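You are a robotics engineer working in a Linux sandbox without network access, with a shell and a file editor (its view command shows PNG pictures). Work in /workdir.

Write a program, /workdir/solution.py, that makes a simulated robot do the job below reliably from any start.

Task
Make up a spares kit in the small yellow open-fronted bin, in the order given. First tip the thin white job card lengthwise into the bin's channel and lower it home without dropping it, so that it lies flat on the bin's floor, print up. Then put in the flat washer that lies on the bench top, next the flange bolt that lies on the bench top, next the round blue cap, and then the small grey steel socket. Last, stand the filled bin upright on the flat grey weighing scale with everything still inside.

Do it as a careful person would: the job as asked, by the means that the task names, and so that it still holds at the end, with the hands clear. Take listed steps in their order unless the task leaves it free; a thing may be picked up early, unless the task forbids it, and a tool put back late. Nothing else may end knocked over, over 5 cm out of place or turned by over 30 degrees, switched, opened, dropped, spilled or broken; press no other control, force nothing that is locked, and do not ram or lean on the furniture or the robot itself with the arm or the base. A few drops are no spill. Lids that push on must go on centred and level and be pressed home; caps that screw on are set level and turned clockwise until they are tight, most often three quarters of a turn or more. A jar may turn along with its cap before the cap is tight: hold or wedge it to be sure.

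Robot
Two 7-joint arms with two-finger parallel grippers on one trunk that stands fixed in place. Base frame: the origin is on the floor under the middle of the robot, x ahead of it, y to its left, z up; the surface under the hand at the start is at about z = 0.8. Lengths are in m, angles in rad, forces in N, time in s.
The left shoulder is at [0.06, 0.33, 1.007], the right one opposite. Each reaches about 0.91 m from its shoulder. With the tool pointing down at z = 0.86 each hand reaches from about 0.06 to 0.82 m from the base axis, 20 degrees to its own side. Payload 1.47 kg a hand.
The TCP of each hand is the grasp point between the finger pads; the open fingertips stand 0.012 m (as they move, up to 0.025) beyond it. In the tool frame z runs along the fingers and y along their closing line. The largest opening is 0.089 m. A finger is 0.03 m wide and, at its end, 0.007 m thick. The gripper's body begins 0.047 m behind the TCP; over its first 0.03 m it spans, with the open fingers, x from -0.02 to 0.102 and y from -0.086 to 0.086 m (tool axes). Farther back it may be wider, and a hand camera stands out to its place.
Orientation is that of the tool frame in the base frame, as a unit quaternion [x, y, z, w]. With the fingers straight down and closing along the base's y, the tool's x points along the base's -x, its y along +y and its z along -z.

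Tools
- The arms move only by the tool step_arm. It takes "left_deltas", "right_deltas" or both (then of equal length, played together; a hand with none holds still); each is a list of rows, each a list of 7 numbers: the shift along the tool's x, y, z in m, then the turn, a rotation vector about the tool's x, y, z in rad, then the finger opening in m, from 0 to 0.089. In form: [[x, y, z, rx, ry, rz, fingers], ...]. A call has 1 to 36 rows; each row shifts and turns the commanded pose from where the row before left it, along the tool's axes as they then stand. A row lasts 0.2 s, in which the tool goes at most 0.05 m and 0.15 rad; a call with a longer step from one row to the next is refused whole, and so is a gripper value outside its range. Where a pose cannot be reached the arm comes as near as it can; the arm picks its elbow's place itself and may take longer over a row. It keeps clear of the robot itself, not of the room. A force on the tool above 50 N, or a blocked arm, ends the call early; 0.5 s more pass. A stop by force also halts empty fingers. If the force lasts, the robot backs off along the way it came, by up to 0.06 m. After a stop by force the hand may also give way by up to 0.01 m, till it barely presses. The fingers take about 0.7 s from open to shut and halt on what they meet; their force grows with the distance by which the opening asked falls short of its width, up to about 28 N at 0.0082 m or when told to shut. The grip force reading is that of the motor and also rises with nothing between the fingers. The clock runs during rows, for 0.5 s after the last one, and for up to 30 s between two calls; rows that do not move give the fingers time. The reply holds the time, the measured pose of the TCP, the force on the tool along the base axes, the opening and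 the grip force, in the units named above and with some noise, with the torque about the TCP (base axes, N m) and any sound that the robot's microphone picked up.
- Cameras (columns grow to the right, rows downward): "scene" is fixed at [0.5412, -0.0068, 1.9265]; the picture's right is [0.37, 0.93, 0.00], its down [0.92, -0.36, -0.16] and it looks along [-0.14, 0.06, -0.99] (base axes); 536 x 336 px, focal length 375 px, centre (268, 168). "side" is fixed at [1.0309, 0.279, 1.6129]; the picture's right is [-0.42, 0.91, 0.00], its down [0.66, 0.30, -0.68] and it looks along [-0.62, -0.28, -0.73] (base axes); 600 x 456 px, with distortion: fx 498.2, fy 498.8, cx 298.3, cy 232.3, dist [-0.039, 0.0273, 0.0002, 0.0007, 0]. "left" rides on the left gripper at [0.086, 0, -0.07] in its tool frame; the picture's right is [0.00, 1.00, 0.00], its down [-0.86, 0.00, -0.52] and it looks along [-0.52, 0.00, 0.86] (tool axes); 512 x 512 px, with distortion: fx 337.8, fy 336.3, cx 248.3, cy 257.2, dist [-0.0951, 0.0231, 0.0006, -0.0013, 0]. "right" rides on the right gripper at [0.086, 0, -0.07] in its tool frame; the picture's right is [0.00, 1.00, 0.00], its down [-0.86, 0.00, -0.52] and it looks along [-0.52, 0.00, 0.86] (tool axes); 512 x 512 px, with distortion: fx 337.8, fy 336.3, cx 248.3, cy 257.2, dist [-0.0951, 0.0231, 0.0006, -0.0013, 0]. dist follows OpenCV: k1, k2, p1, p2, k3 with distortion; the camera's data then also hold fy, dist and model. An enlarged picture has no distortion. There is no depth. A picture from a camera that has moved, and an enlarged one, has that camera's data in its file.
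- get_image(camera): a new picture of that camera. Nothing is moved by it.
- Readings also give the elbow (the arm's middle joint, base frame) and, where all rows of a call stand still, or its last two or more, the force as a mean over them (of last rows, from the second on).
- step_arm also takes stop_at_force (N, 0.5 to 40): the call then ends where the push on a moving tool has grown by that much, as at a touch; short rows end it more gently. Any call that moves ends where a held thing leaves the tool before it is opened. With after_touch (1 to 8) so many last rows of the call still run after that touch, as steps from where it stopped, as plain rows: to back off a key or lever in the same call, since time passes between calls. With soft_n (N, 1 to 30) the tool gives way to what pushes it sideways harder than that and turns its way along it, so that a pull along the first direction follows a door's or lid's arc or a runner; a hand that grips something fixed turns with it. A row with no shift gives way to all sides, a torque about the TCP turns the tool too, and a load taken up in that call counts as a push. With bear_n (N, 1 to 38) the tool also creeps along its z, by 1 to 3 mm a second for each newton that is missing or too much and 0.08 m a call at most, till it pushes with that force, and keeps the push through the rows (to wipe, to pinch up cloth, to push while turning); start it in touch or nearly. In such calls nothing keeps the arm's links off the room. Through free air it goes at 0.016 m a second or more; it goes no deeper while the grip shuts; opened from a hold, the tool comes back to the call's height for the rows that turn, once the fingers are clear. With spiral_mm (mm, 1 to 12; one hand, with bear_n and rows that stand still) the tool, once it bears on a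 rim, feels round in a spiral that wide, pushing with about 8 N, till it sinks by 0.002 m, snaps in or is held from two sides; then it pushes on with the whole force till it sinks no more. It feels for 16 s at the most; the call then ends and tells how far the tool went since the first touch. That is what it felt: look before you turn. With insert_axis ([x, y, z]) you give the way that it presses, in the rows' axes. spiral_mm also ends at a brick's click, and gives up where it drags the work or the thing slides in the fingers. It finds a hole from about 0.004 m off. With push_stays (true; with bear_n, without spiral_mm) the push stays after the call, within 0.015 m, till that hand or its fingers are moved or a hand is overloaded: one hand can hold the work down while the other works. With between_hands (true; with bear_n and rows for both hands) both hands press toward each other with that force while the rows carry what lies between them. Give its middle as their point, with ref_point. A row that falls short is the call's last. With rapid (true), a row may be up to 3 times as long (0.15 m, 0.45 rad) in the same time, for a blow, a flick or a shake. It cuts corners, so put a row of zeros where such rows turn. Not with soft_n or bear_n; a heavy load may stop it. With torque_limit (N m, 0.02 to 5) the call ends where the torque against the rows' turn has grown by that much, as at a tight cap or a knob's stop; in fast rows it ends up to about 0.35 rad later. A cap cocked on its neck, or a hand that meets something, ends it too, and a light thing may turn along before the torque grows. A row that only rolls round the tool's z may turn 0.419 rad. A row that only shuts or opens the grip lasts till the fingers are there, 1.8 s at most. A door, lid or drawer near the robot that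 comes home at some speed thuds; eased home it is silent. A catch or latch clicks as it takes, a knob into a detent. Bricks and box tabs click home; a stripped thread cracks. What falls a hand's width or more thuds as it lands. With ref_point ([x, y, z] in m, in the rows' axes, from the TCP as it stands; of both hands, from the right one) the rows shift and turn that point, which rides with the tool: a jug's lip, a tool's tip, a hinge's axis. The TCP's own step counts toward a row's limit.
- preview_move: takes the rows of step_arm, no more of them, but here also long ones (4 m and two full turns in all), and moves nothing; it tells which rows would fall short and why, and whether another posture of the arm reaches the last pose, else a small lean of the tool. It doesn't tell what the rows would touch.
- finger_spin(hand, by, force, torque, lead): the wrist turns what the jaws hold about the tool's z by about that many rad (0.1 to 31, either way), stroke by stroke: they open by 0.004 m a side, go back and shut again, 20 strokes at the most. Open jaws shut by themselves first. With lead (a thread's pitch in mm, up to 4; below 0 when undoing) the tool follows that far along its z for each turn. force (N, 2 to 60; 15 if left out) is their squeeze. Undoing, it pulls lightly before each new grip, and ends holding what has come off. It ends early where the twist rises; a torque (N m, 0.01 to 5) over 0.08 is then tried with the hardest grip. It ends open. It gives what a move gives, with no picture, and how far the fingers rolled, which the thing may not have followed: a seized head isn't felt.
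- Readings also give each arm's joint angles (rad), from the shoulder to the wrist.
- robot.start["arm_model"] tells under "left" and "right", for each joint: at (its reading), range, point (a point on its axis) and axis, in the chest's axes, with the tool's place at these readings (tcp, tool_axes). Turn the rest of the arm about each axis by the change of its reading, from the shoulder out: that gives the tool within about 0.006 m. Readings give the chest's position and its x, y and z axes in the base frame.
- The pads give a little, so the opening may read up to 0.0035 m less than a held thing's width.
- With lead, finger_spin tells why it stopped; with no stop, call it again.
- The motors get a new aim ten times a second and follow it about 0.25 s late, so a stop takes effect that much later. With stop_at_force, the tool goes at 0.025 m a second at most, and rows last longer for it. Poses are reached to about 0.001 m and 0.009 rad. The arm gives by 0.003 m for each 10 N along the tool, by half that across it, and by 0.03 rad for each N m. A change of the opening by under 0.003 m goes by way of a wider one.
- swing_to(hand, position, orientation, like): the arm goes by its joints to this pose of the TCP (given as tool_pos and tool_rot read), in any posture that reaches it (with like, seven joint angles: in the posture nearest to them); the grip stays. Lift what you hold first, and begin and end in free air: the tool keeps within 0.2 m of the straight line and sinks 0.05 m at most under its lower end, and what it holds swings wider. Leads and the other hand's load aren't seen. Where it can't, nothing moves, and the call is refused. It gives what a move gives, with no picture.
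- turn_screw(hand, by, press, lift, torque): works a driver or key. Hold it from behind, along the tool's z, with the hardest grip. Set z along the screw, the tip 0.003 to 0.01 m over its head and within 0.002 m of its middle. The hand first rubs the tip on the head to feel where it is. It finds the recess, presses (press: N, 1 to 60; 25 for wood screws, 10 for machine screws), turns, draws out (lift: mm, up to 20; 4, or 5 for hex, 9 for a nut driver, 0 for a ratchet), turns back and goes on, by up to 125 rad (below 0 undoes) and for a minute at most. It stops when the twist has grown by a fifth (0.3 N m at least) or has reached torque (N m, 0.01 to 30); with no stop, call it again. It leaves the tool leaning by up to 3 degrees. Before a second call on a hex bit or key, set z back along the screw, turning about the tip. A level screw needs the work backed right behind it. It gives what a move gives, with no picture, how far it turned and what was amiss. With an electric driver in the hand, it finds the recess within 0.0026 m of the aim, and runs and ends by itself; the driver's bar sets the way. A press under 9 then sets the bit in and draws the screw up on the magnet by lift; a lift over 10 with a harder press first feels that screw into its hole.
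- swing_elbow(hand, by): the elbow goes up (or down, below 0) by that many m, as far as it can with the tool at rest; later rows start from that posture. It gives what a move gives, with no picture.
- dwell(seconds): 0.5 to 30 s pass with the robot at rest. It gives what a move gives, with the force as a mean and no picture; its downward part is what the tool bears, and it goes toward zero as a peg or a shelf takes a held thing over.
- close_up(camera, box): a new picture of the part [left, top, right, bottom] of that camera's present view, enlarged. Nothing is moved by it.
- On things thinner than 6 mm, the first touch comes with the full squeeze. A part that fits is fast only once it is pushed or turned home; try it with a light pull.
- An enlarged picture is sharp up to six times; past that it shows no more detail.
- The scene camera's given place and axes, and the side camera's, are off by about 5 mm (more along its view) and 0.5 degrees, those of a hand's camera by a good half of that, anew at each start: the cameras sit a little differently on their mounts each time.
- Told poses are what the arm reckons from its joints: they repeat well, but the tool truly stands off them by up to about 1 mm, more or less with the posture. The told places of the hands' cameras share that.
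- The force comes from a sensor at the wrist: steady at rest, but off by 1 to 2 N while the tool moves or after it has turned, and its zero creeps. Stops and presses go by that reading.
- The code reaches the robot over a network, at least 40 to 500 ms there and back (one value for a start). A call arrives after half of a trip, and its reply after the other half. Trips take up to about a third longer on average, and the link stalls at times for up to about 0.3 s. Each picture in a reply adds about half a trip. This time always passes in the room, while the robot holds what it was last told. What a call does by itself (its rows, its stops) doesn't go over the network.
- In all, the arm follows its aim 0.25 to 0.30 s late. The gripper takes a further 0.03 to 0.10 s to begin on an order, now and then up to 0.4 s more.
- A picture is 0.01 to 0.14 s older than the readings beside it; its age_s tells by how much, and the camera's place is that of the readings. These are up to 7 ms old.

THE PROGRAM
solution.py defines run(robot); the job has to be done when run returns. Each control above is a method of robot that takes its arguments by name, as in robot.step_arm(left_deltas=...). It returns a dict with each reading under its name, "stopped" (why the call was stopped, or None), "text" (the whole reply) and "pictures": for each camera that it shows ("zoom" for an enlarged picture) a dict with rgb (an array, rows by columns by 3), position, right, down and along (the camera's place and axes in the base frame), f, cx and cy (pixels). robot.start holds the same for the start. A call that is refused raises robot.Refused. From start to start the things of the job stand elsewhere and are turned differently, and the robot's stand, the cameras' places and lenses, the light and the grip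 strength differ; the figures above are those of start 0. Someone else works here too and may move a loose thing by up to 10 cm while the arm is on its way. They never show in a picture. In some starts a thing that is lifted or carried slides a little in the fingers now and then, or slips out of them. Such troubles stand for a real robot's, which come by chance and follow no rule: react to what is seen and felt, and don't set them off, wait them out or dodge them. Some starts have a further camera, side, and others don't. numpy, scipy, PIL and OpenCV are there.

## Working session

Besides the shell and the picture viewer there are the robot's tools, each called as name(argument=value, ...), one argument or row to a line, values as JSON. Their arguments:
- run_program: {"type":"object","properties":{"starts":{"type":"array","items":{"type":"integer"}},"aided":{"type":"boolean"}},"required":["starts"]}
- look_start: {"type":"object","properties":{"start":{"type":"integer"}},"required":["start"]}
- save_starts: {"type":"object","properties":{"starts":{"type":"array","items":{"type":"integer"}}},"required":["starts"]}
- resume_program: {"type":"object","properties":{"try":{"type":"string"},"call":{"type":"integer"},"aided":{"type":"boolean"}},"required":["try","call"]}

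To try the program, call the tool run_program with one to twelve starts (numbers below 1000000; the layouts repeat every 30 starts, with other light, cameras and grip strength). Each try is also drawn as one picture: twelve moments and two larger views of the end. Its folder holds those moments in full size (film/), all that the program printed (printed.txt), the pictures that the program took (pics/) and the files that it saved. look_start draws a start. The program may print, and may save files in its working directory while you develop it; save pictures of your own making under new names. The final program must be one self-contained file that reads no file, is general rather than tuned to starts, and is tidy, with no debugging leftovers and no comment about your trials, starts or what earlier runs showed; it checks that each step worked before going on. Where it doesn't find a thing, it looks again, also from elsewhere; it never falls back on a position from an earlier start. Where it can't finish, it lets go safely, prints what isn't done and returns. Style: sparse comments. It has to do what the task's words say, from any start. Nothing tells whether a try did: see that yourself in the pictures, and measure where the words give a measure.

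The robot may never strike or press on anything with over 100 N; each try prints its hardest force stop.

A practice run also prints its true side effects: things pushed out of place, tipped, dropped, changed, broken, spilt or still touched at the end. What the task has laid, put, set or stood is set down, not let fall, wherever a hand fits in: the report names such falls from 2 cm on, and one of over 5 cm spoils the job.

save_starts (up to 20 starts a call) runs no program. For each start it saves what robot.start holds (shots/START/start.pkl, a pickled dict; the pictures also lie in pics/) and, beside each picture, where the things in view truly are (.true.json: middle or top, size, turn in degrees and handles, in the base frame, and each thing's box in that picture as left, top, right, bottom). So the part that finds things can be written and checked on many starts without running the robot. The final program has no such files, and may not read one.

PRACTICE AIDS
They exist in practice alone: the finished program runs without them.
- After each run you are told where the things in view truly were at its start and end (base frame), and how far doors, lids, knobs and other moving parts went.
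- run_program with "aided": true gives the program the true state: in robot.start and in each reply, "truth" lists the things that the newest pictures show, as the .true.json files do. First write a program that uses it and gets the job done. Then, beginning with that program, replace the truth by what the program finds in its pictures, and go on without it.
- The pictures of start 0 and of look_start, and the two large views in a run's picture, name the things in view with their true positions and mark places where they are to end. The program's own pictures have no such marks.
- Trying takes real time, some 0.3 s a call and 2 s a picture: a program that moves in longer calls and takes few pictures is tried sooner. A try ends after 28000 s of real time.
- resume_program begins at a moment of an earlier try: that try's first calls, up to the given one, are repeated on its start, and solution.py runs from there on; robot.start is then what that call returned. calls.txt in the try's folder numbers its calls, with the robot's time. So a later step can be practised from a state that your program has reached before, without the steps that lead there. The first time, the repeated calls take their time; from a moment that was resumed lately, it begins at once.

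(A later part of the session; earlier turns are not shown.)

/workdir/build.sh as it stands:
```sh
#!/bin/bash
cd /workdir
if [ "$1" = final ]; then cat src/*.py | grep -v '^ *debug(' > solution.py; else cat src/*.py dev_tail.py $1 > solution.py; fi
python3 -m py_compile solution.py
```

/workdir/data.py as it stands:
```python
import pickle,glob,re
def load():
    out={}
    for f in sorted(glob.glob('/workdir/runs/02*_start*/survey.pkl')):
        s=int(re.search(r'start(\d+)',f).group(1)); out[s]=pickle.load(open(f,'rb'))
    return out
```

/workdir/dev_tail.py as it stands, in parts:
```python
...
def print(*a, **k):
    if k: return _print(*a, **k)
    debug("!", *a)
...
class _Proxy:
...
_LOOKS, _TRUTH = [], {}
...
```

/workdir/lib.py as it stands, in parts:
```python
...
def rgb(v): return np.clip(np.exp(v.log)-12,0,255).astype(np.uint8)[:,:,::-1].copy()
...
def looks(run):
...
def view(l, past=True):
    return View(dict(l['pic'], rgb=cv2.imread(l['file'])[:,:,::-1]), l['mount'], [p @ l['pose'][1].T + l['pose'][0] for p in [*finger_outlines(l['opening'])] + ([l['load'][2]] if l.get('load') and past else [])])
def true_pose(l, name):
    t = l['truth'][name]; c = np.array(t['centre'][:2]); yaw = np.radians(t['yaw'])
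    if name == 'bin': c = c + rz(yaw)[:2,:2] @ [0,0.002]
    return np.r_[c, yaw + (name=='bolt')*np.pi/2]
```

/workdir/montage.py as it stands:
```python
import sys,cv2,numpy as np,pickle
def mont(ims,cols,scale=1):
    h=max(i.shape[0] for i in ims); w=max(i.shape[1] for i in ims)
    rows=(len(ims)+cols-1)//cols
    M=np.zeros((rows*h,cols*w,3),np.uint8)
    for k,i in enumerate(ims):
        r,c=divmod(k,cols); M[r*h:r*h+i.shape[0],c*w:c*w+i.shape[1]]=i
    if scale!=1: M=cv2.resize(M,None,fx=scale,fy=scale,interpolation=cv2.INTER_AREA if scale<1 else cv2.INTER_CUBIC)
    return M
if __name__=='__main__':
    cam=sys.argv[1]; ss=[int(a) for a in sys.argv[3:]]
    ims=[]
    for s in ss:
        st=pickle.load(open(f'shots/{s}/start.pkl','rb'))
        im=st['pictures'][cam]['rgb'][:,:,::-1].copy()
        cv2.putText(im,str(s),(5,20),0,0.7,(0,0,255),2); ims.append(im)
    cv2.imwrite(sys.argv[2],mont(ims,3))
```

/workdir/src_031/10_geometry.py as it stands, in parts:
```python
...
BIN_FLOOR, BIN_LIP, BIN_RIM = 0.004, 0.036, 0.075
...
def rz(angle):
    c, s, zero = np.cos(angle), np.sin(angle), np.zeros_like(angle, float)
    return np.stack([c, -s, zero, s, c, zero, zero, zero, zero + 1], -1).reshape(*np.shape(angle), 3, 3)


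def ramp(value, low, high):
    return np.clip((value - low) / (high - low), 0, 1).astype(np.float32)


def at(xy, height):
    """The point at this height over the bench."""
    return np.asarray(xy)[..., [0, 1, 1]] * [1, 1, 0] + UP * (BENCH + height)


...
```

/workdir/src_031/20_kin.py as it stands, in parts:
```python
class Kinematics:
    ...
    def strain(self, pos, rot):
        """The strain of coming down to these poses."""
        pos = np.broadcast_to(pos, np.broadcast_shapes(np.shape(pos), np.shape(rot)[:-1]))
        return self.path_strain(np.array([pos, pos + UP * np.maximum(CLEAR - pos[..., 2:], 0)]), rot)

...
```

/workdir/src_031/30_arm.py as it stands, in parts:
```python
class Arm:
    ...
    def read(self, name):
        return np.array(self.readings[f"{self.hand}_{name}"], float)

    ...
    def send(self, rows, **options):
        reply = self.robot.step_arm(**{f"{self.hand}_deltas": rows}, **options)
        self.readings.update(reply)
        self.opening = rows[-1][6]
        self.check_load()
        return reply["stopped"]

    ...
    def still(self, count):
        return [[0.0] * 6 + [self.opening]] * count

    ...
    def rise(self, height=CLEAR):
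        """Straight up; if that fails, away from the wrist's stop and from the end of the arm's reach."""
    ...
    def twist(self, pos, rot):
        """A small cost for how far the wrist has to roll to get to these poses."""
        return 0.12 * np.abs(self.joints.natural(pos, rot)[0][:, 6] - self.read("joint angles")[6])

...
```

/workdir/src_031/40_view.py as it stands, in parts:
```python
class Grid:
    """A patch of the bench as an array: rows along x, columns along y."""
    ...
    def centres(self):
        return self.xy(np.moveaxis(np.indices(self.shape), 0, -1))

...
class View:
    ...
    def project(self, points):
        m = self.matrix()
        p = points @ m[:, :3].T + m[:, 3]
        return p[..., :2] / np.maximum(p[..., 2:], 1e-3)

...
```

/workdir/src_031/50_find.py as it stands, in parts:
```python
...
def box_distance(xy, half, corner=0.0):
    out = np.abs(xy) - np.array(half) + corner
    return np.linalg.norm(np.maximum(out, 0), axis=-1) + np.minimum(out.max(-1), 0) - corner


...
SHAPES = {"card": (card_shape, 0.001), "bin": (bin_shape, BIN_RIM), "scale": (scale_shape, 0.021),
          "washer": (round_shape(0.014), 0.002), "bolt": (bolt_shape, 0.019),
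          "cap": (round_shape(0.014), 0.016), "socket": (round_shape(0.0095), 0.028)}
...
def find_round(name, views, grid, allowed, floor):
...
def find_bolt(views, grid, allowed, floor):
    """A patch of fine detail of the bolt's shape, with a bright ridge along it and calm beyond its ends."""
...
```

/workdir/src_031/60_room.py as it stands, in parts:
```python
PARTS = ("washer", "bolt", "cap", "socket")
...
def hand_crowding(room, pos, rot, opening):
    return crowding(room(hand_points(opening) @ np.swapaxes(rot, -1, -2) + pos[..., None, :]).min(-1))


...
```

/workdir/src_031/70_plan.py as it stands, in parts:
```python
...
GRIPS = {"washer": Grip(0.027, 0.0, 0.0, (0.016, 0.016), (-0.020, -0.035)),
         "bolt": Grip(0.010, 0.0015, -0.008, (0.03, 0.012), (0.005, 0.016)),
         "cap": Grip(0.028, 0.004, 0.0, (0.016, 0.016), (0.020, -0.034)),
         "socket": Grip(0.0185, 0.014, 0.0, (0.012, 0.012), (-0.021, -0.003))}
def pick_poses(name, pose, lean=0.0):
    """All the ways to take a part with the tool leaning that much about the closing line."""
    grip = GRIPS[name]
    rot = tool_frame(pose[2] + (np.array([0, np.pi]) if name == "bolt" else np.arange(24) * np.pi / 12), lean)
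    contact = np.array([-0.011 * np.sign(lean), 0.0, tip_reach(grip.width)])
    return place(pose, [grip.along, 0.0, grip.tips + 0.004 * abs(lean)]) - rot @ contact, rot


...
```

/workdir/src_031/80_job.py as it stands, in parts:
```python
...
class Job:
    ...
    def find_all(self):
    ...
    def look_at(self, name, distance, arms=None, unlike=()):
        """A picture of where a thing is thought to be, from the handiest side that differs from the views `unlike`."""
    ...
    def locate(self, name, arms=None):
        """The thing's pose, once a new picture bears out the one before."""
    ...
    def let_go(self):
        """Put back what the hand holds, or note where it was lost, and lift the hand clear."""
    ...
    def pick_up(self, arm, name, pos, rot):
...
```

```bash
cd /workdir && cat > t5.py <<'EOF'
import sys, re
from lib import *
from multiprocessing import Pool
def in_bin(name, views, pose, others):
    grid = Grid(pose[:2]-0.13, pose[:2]+0.13, 0.0012 if name=='bolt' else 0.0006)
    cells = grid.centres()
    local = (cells - pose[:2]) @ rz(pose[2])[:2,:2]
    allowed = np.float32(box_distance(local, (0.037, 0.068)) < 0)
    for o, p in others.items():
        allowed *= SHAPES[o][0]((cells - p[:2]) @ rz(p[2])[:2,:2]) > 0.003
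    return find_bolt(views, grid, allowed, BIN_FLOOR) if name=='bolt' else find_round(name, views, grid, allowed, BIN_FLOOR)
def work(run):
    L = looks(run); log = open(f'runs/{run}/log.txt').read()
    marks = {}
    for m, n in re.findall(r'@ (\d+) (put_part \w+|weigh)', log): marks.setdefault(n.split()[-1], int(m))
    order = [*PARTS, 'weigh']; out = []
    if 'weigh' not in marks: return out
    for k, name in enumerate(PARTS):
        r = []
        for m in (marks[name], marks[order[k+1]]):
            l = [l for l in L if l['calls']<=m][-1]
            pose, s = in_bin(name, [view(l)], true_pose(l,'bin'), {o: true_pose(l,o) for o in PARTS[:k]})
            r += [s, 1000*np.linalg.norm((pose-true_pose(l,name))[:2])]
        out.append((name, run, r[0], r[2], r[3]))
    return out
if __name__ == '__main__':
    runs = [os.path.basename(d) for d in sorted(glob.glob('runs/029*')+glob.glob('runs/03[01]*'))]
    res = sum(Pool(4).map(work, runs), [])
    for n in PARTS:
        R = [r for r in res if r[0]==n]
        print(n, 'absent ', ' '.join(f'{r[2]:.2f}' for r in R)); print(n, 'present', ' '.join(f'{r[3]:.2f}' + ('' if r[4]<5 else f'!{r[4]:.0f}') for r in R))
EOF
nproc; time python3 t5.py
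```

```text
2
washer absent  0.51 0.46 0.51 0.50 0.41 0.48 0.45 0.49 0.46 0.48 0.48 0.50 0.49 0.45 0.44 0.49 0.51 0.48 0.42 0.46 0.49 0.47 0.47 0.46
washer present 0.61 0.51 0.60 0.70 0.42!47 0.53 0.69 0.47!83 0.51 0.42!10 0.80 0.48!103 0.68 0.60 0.80 0.75 0.66 0.78 0.47!101 0.63 0.68 0.67 0.75 0.55
bolt absent  0.45 0.42 0.42 0.46 0.39 0.42 0.48 0.34 0.37 0.50 0.37 0.36 0.41 0.44 0.44 0.39 0.44 0.39 0.42 0.41 0.47 0.41 0.37 0.35
bolt present 0.43!62 0.38!62 0.40!62 0.47!63 0.37!62 0.36!21 0.47!64 0.40!48 0.41!62 0.38!65 0.42!8 0.34!56 0.33!65 0.39!61 0.37!59 0.43!47 0.37!53 0.39!64 0.34!46 0.44!64 0.41!48 0.34!62 0.42!53 0.36!49
cap absent  0.00 0.00 0.00 0.00 0.00 0.00 0.00 0.00 0.00 0.00 0.00 0.00 0.00 0.00 0.00 0.00 0.00 0.00 0.00 0.00 0.00 0.00 0.00 0.00
cap present 0.87 0.88 0.89 0.90 0.88 0.87 0.84 0.87 0.82 0.89 0.86 0.80 0.87 0.89 0.88 0.87 0.90 0.90 0.89 0.87 0.89 0.87 0.90 0.82
socket absent  0.40 0.42 0.49 0.39 0.46 0.43 0.43 0.40 0.41 0.40 0.42 0.42 0.42 0.38 0.39 0.41 0.42 0.39 0.43 0.40 0.40 0.43 0.37 0.41
socket present 0.68 0.72 0.55 0.57 0.80 0.72 0.63 0.64 0.64 0.65 0.65 0.56 0.72 0.73 0.57 0.54 0.68 0.63 0.60 0.65 0.56 0.62 0.68 0.58
real	0m19.049s
user	0m35.310s
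sys	0m1.569s
```

```bash
cd /workdir && cat > x3.py <<'EOF'

def run(robot):
    job = Job(_Proxy(robot))
    job.find_all()
    bench = job.bench
    for name in ("socket", "cap", "bolt", "socket"):
        try:
            if _TRUTH[name]["tilt"] > 20 and name != "bolt": continue
            pos, rot = pick_poses(name, job.locate(name))
            room = bench.room(without=[name])
            costs = [a.joints.strain(pos, rot) + hand_crowding(room, pos, rot, 0.04) + a.twist(pos, rot) for a in job.arms]
            a, i = np.unravel_index(np.argmin(costs), np.shape(costs)); arm = job.arms[a]
            job.pick_up(arm, name, pos[i], rot[i]); arm.rise()
            here, frame = arm.pose()
            ends = here + rz(np.arange(16) * np.pi / 8)[:, :, 0] * 0.12
            mid = at((ends + here) / 2, 0); far = at(ends, 0)
            c = -np.minimum(room(mid), room(far)) * 20 + arm.joints.strain(ends, frame) + 5 * ramp(ends[:, 0] - bench.edge, 0.15, 0.05)
            rows = arm.rows([(ends[c.argmin()], frame)], 0.035, 0.1)
            for r in rows[1:]: r[6] = GRIPS[name].width + 0.02
            arm.load = None
            arm.send(rows); arm.send(arm.still(10))
            rel = arm.pose()[0]
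            bench.poses[name] = np.r_[rel[:2], 0]
            v = job.look_at(name, 0.36); t = _TRUTH[name]
            print(name, "from", np.round(here, 3), "let go near", np.round(rel, 3), "->", t["centre"], t["yaw"], t["tilt"], "dist", round(float(np.linalg.norm(np.subtract(t["centre"][:2], rel[:2]))), 3))
            bench.poses[name] = np.r_[t["centre"][:2], 0]
            v = job.look_at(name, 0.21, None, [v]); job.look_at(name, 0.21, None, [v]); t = _TRUTH[name]
            print("   later", t["centre"], t["yaw"], t["tilt"])
        except (Retry, Failed) as e:
            print(name, e); job.let_go()
EOF
./build.sh x3.py
```

```text
(no output)
```

run_program(
  starts=[55,56,58,102],
  aided=true,
)

```text
start 55: the program ran to its end; ended at 278 s after 153 calls; force stops 0; side effects: none; picture: runs/034_start55/film.png
truly, at the start (base frame, m): job card middle [0.381, 0.389, 0.8], turned -123.0 degrees; small bolt bin top [0.447, 0.028, 0.804], turned 167.0 degrees; washer middle [0.4, 0.138, 0.801], turned -166.0 degrees; flange bolt middle [0.323, 0.064, 0.808], turned 118.0 degrees; new breather cap middle [0.613, 0.283, 0.808], turned 97.0 degrees; socket middle [0.556, 0.052, 0.814], turned -17.0 degrees; small bolt bin middle [0.447, 0.03, 0.837], turned 167.0 degrees; bench scale middle [0.416, -0.434, 0.809], turned -106.0 degrees; sponge middle [0.65, -0.05, 0.816]; rubber stamp middle [0.58, -0.297, 0.839], turned -90.0 degrees
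truly, at the end (base frame, m): job card middle [0.381, 0.389, 0.8], turned -123.0 degrees; small bolt bin top [0.447, 0.028, 0.804], turned 167.0 degrees; washer middle [0.4, 0.138, 0.801], turned -166.0 degrees; flange bolt middle [0.356, 0.119, 0.806], turned 100.0 degrees; new breather cap middle [0.699, 0.189, 0.808], turned -73.0 degrees; socket middle [0.528, -0.005, 0.808], turned -157.0 degrees; small bolt bin middle [0.447, 0.03, 0.837], turned 167.0 degrees; bench scale middle [0.416, -0.434, 0.809], turned -106.0 degrees; sponge middle [0.65, -0.05, 0.816]; rubber stamp middle [0.58, -0.297, 0.839], turned -90.0 degrees; bronze bush middle [0.786, -0.01, 0.815], turned -90.0 degrees; bronze bush middle [0.778, 0.045, 0.815], turned -90.0 degrees; bronze bush middle [0.77, 0.1, 0.815], turned -90.0 degrees; spare battery pack middle [0.81, -0.217, 0.829], turned -82.0 degrees; ink pad middle [0.72, -0.322, 0.808], turned -90.0 degrees; front right nut middle [0.784, 0.228, 0.929], turned -90.0 degrees
truly, parts that move: nutrunner trigger slides from 0 (shut) to 4 (open) mm: -0 at the start, -0 to -0 on the way, -0 at the end; bench scale tare button slides from 0 (shut) to 2 (open) mm: -0 at the start, -0 to -0 on the way, -0 at the end; left bench drawer slides from 0 (shut) to 380 (open) mm: 0 at the start, 0 to 0 on the way, 0 at the end
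[54] ! socket from [0.556 0.054 0.96 ] let go near [ 0.555 -0.067  0.961] -> [0.56, 0.002, 0.814] -7.0 0 dist 0.069
[61] !    later [0.56, 0.002, 0.814] -7.0 0
[83] ! cap from [0.613 0.283 0.959] let go near [0.723 0.33  0.96 ] -> [0.699, 0.189, 0.808] -73.0 180 dist 0.143
[92] !    later [0.699, 0.189, 0.808] -73.0 180
[115] ! bolt from [0.33  0.069 0.96 ] let go near [0.414 0.154 0.96 ] -> [0.356, 0.119, 0.806] 100.0 172 dist 0.068
[124] !    later [0.356, 0.119, 0.806] 100.0 172
[145] ! socket from [0.56  0.002 0.96 ] let go near [0.561 0.122 0.96 ] -> [0.528, -0.005, 0.808] -157.0 90 dist 0.131
[153] !    later [0.528, -0.005, 0.808] -157.0 90

start 56: the program ran to its end; ended at 204 s after 116 calls; force stops 0; side effects: none; picture: runs/034_start56/film.png
truly, at the start (base frame, m): job card middle [0.456, 0.314, 0.8], turned -66.0 degrees; small bolt bin top [0.482, -0.111, 0.804], turned -172.0 degrees; washer middle [0.471, 0.154, 0.801], turned -5.0 degrees; flange bolt middle [0.326, -0.019, 0.808], turned 115.0 degrees; new breather cap middle [0.68, 0.321, 0.808], turned -61.0 degrees; socket middle [0.541, 0.246, 0.814], turned -77.0 degrees; small bolt bin middle [0.482, -0.109, 0.837], turned -172.0 degrees; bench scale middle [0.428, -0.351, 0.809], turned 21.0 degrees
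truly, at the end (base frame, m): job card middle [0.456, 0.314, 0.8], turned -66.0 degrees; small bolt bin top [0.555, -0.108, 0.804], turned -178.0 degrees; washer middle [0.471, 0.154, 0.801], turned -5.0 degrees; flange bolt middle [0.406, -0.079, 0.808], turned -14.0 degrees; new breather cap middle [0.703, 0.407, 0.808], turned 35.0 degrees; socket middle [0.475, 0.172, 0.809], turned -73.0 degrees; small bolt bin middle [0.555, -0.106, 0.837], turned -178.0 degrees; bench scale middle [0.428, -0.351, 0.809], turned 21.0 degrees; rubber stamp middle [0.63, -0.312, 0.839], turned -90.0 degrees; sponge middle [0.7, -0.05, 0.816]; bench scale tare button middle [0.51, -0.412, 0.819], slid to -0.0 (shut 0.0, open 0.002); ink pad middle [0.77, -0.337, 0.808], turned -90.0 degrees
truly, parts that move: bench scale tare button slides from 0 (shut) to 2 (open) mm: -0 at the start, -0 to -0 on the way, -0 at the end; nutrunner trigger slides from 0 (shut) to 4 (open) mm: -0 at the start, -0 to -0 on the way, -0 at the end; left bench drawer slides from 0 (shut) to 380 (open) mm: 0 at the start, 0 to 0 on the way, 0 at the end
[53] ! socket from [0.54  0.246 0.959] let go near [0.66  0.247 0.96 ] -> [0.475, 0.172, 0.809] -73.0 79 dist 0.2
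[61] !    later [0.475, 0.172, 0.809] -73.0 79
[80] ! cap from [0.679 0.32  0.96 ] let go near [0.679 0.441 0.96 ] -> [0.703, 0.407, 0.808] 35.0 180 dist 0.041
[87] !    later [0.703, 0.407, 0.808] 35.0 180
[108] ! bolt from [ 0.334 -0.016  0.96 ] let go near [0.445 0.029 0.96 ] -> [0.406, -0.079, 0.808] -14.0 1 dist 0.115
[116] !    later [0.406, -0.079, 0.808] -14.0 1

start 58: the program ran to its end; ended at 243 s after 139 calls; force stops 0; side effects: none; picture: runs/034_start58/film.png
truly, at the start (base frame, m): job card middle [0.3, 0.427, 0.8], turned 75.0 degrees; small bolt bin top [0.424, 0.033, 0.804], turned -7.0 degrees; washer middle [0.33, -0.044, 0.801], turned 22.0 degrees; flange bolt middle [0.554, -0.02, 0.808], turned -142.0 degrees; new breather cap middle [0.444, 0.202, 0.808], turned -38.0 degrees; socket middle [0.598, 0.239, 0.814], turned -2.0 degrees; small bolt bin middle [0.424, 0.031, 0.837], turned -7.0 degrees; bench scale middle [0.415, -0.278, 0.809], turned -71.0 degrees; sponge middle [0.65, -0.05, 0.816]; rubber stamp middle [0.58, -0.276, 0.839], turned -90.0 degrees; bench scale tare button middle [0.351, -0.358, 0.819], slid to -0.0 (shut 0.0, open 0.002); left bench drawer middle [0.444, 0.25, 0.675], slid to 0.0 (shut 0.0, open 0.38); front right nut middle [0.784, 0.228, 0.929], turned -90.0 degrees
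truly, at the end (base frame, m): job card middle [0.3, 0.427, 0.8], turned 75.0 degrees; small bolt bin top [0.424, 0.033, 0.804], turned -7.0 degrees; washer middle [0.33, -0.044, 0.801], turned 22.0 degrees; flange bolt middle [0.649, 0.079, 0.807], turned 158.0 degrees; new breather cap middle [0.541, 0.428, 0.808], turned 23.0 degrees; socket middle [0.592, 0.26, 0.814], turned -17.0 degrees; small bolt bin middle [0.424, 0.031, 0.837], turned -7.0 degrees; bench scale middle [0.415, -0.278, 0.809], turned -71.0 degrees; front right nut middle [0.784, 0.228, 0.929], turned -90.0 degrees; old breather cap middle [0.798, 0.32, 0.94], turned -90.0 degrees; front left nut middle [0.784, 0.412, 0.929], turned -90.0 degrees; bronze bush middle [0.77, 0.1, 0.815], turned -90.0 degrees; selector housing middle [0.85, 0.32, 0.914], turned -90.0 degrees; bronze bush middle [0.778, 0.045, 0.815], turned -90.0 degrees; sponge middle [0.65, -0.05, 0.816]; back right nut middle [0.916, 0.228, 0.929], turned -90.0 degrees
truly, parts that move: bench scale tare button slides from 0 (shut) to 2 (open) mm: -0 at the start, -0 to -0 on the way, -0 at the end; left bench drawer slides from 0 (shut) to 380 (open) mm: 0 at the start, 0 to 0 on the way, 0 at the end; nutrunner trigger slides from 0 (shut) to 4 (open) mm: -0 at the start, -0 to -0 on the way, -0 at the end
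[51] ! socket from [0.599 0.241 0.96 ] let go near [0.488 0.287 0.96 ] -> [0.552, 0.26, 0.814] -6.0 0 dist 0.069
[58] !    later [0.552, 0.26, 0.814] -6.0 0
[77] ! cap from [0.444 0.203 0.959] let go near [0.556 0.158 0.959] -> [0.541, 0.428, 0.808] 23.0 180 dist 0.27
[84] !    later [0.541, 0.428, 0.808] 23.0 180
[106] ! bolt from [ 0.551 -0.014  0.96 ] let go near [0.597 0.097 0.96 ] -> [0.649, 0.079, 0.807] 158.0 60 dist 0.055
[113] !    later [0.649, 0.079, 0.807] 158.0 60
[132] ! socket from [0.551 0.26  0.96 ] let go near [0.671 0.261 0.959] -> [0.592, 0.26, 0.814] -17.0 0 dist 0.079
[139] !    later [0.592, 0.26, 0.814] -17.0 0

start 102: the program ran to its end; ended at 294 s after 150 calls; force stops 0; side effects: none; picture: runs/034_start102/film.png
truly, at the start (base frame, m): job card middle [0.519, 0.407, 0.8], turned 57.0 degrees; small bolt bin top [0.57, 0.0, 0.804], turned 180.0 degrees; washer middle [0.589, 0.154, 0.801], turned -83.0 degrees; flange bolt middle [0.326, 0.117, 0.808], turned -35.0 degrees; new breather cap middle [0.468, 0.075, 0.808], turned -179.0 degrees; socket middle [0.629, 0.235, 0.814], turned 106.0 degrees; small bolt bin middle [0.57, 0.002, 0.837], turned 180.0 degrees; bench scale middle [0.405, -0.351, 0.809], turned -85.0 degrees
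truly, at the end (base frame, m): job card middle [0.519, 0.407, 0.8], turned 57.0 degrees; small bolt bin top [0.57, 0.0, 0.804], turned 180.0 degrees; washer middle [0.589, 0.154, 0.801], turned -83.0 degrees; flange bolt middle [0.358, 0.083, 0.806], turned -35.0 degrees; new breather cap middle [0.427, 0.044, 0.808], turned -179.0 degrees; socket middle [0.636, 0.252, 0.814], turned 93.0 degrees; small bolt bin middle [0.57, 0.002, 0.837], turned 180.0 degrees; bench scale middle [0.405, -0.351, 0.809], turned -85.0 degrees; front right nut middle [0.834, 0.278, 0.929], turned -90.0 degrees; old breather cap middle [0.848, 0.37, 0.94], turned -90.0 degrees; bronze bush middle [0.82, 0.15, 0.815], turned -90.0 degrees; front left nut middle [0.834, 0.462, 0.929], turned -90.0 degrees; left bench drawer middle [0.494, 0.3, 0.675], slid to 0.0 (shut 0.0, open 0.38); selector housing middle [0.9, 0.37, 0.914], turned -90.0 degrees; bronze bush middle [0.828, 0.095, 0.815], turned -90.0 degrees; sponge middle [0.7, 0.0, 0.816]
truly, parts that move: nutrunner trigger slides from 0 (shut) to 4 (open) mm: -0 at the start, -0 to -0 on the way, -0 at the end; bench scale tare button slides from 0 (shut) to 2 (open) mm: -0 at the start, -0 to -0 on the way, -0 at the end; left bench drawer slides from 0 (shut) to 380 (open) mm: 0 at the start, 0 to 0 on the way, 0 at the end
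[54] ! socket from [0.63  0.235 0.96 ] let go near [0.519 0.281 0.96 ] -> [0.587, 0.252, 0.814] 72.0 0 dist 0.074
[61] !    later [0.587, 0.252, 0.814] 72.0 0
[83] ! cap from [0.467 0.075 0.96 ] let go near [0.467 0.195 0.96 ] -> [0.427, 0.044, 0.808] -179.0 0 dist 0.156
[91] !    later [0.427, 0.044, 0.808] -179.0 0
[114] ! bolt from [0.322 0.11  0.96 ] let go near [0.44  0.109 0.96 ] -> [0.358, 0.083, 0.806] -35.0 172 dist 0.086
[123] !    later [0.358, 0.083, 0.806] -35.0 172
[143] ! socket from [0.585 0.253 0.96 ] let go near [0.706 0.252 0.96 ] -> [0.636, 0.252, 0.814] 93.0 0 dist 0.07
[150] !    later [0.636, 0.252, 0.814] 93.0 0
```

```bash
cd /workdir && cat > t6.py <<'EOF'
from lib import *
ims=[]
cases=[('034_start55','socket',145,153),('034_start56','socket',53,61),('034_start55','cap',83,92),('034_start58','cap',77,84),('034_start58','bolt',106,113),('034_start55','bolt',115,124)]
for run,name,a,b in cases:
    for l in looks(run):
        if a<=l['calls']<=b:
            v=view(l); t=l['truth'][name]; c=v.project(np.array(t['centre'])).astype(int)
            im=cv2.copyMakeBorder(rgb(v),60,60,60,60,0)[c[1]:c[1]+120,c[0]:c[0]+120]
            im=cv2.resize(im,None,fx=2,fy=2,interpolation=cv2.INTER_CUBIC)
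            p=np.array(t['centre']); grid=Grid(p[:2]-0.15,p[:2]+0.15,0.0012 if name=='bolt' else 0.0006); al=np.float32(np.linalg.norm(grid.centres()-p[:2],axis=-1)<0.02)
            pose,s=find_bolt([v],grid,al,0) if name=='bolt' else find_round(name,[v],grid,al,0)
            cv2.putText(im,f"{name} {s:.2f} e{1000*np.linalg.norm(pose[:2]-p[:2]):.0f}",(3,15),0,0.5,(0,0,255),1); ims.append(im)
cv2.imwrite('v/a.png',mont(ims,6,1.0))
EOF
python3 t6.py
```

```text
(no output)
```

View /workdir/v/a.png

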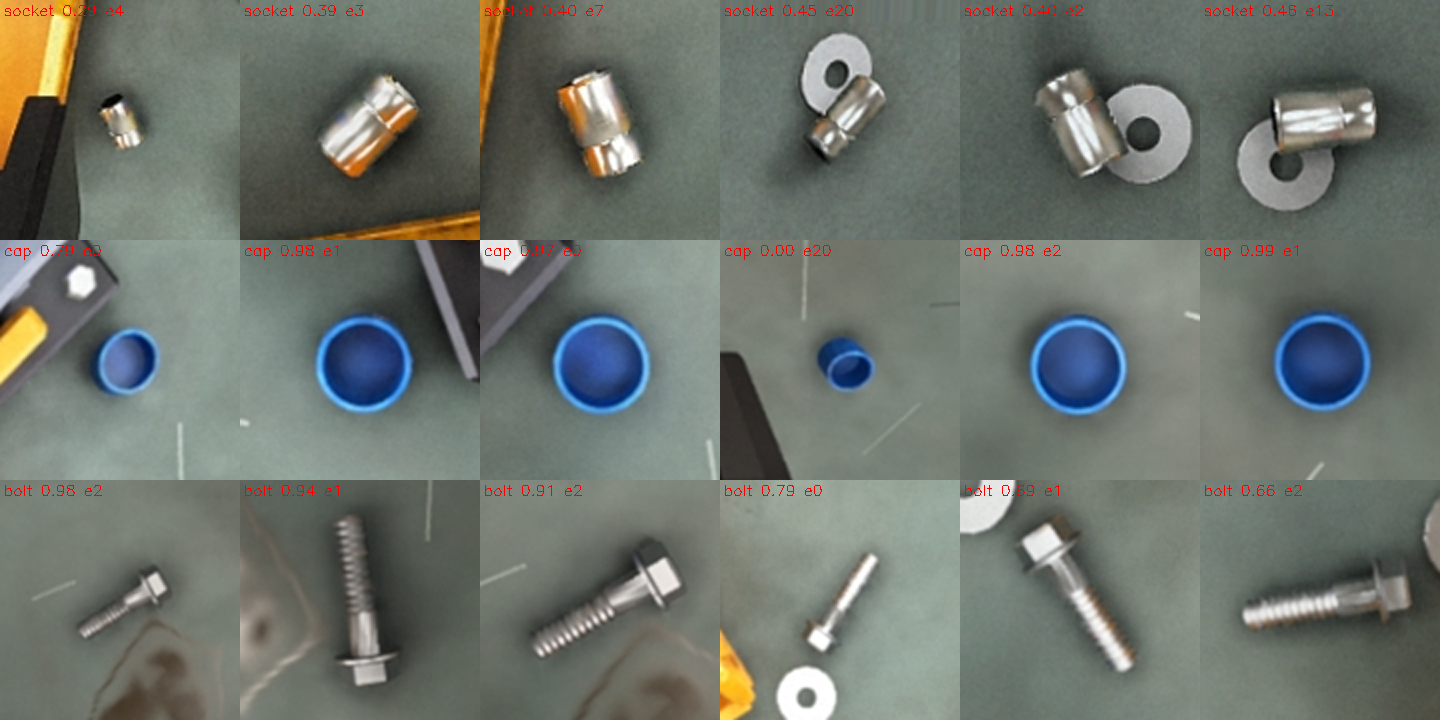

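```bash
cd /workdir && cat > t7.py <<'EOF'
from lib import *
rows = collections.defaultdict(list)
for d in sorted(glob.glob('runs/02[789]*')+glob.glob('runs/03[01]*')):
    try: L = pickle.load(open(d+'/looks.pkl','rb'))
    except Exception: continue
    prev = None
    for l in L:
        ld = l.get('load')
        if not ld or len(ld) < 4: prev = l; continue
        n = ld[0]; pos, rot = l['pose']; p0, r0 = ld[3]
        t = l['truth'][n]; t0 = prev['truth'][n]
        if t is t0 or t == t0: continue
        off = (np.array(t['centre'])-pos) @ rot - (np.array(t0['centre'])-p0) @ r0
        rows[n].append((d[5:], l['calls'], np.round(1000*off).astype(int), t['tilt']))
for n, R in rows.items():
    O = np.array([r[2] for r in R]); print(n, len(R), 'median', np.median(O,0), 'p90', np.percentile(np.abs(O),90,axis=0))
    for r in R:
        if np.abs(r[2]).max() > 3: print('   ', *r)
EOF
python3 t7.py | head -60
```

```text
card 140 median [-1.  0.  0.] p90 [1. 1. 1.]
washer 69 median [0. 0. 0.] p90 [2. 2. 1.]
bolt 68 median [0. 0. 0.] p90 [1. 2. 1.]
    028_start35 209 [-2  1  4] 1
    031_start102 199 [0 1 4] 1
cap 68 median [0. 0. 0.] p90 [1. 2. 1.]
socket 66 median [0. 0. 0.] p90 [1. 2. 1.]
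bin 29 median [0. 0. 0.] p90 [1. 2. 1.]
```

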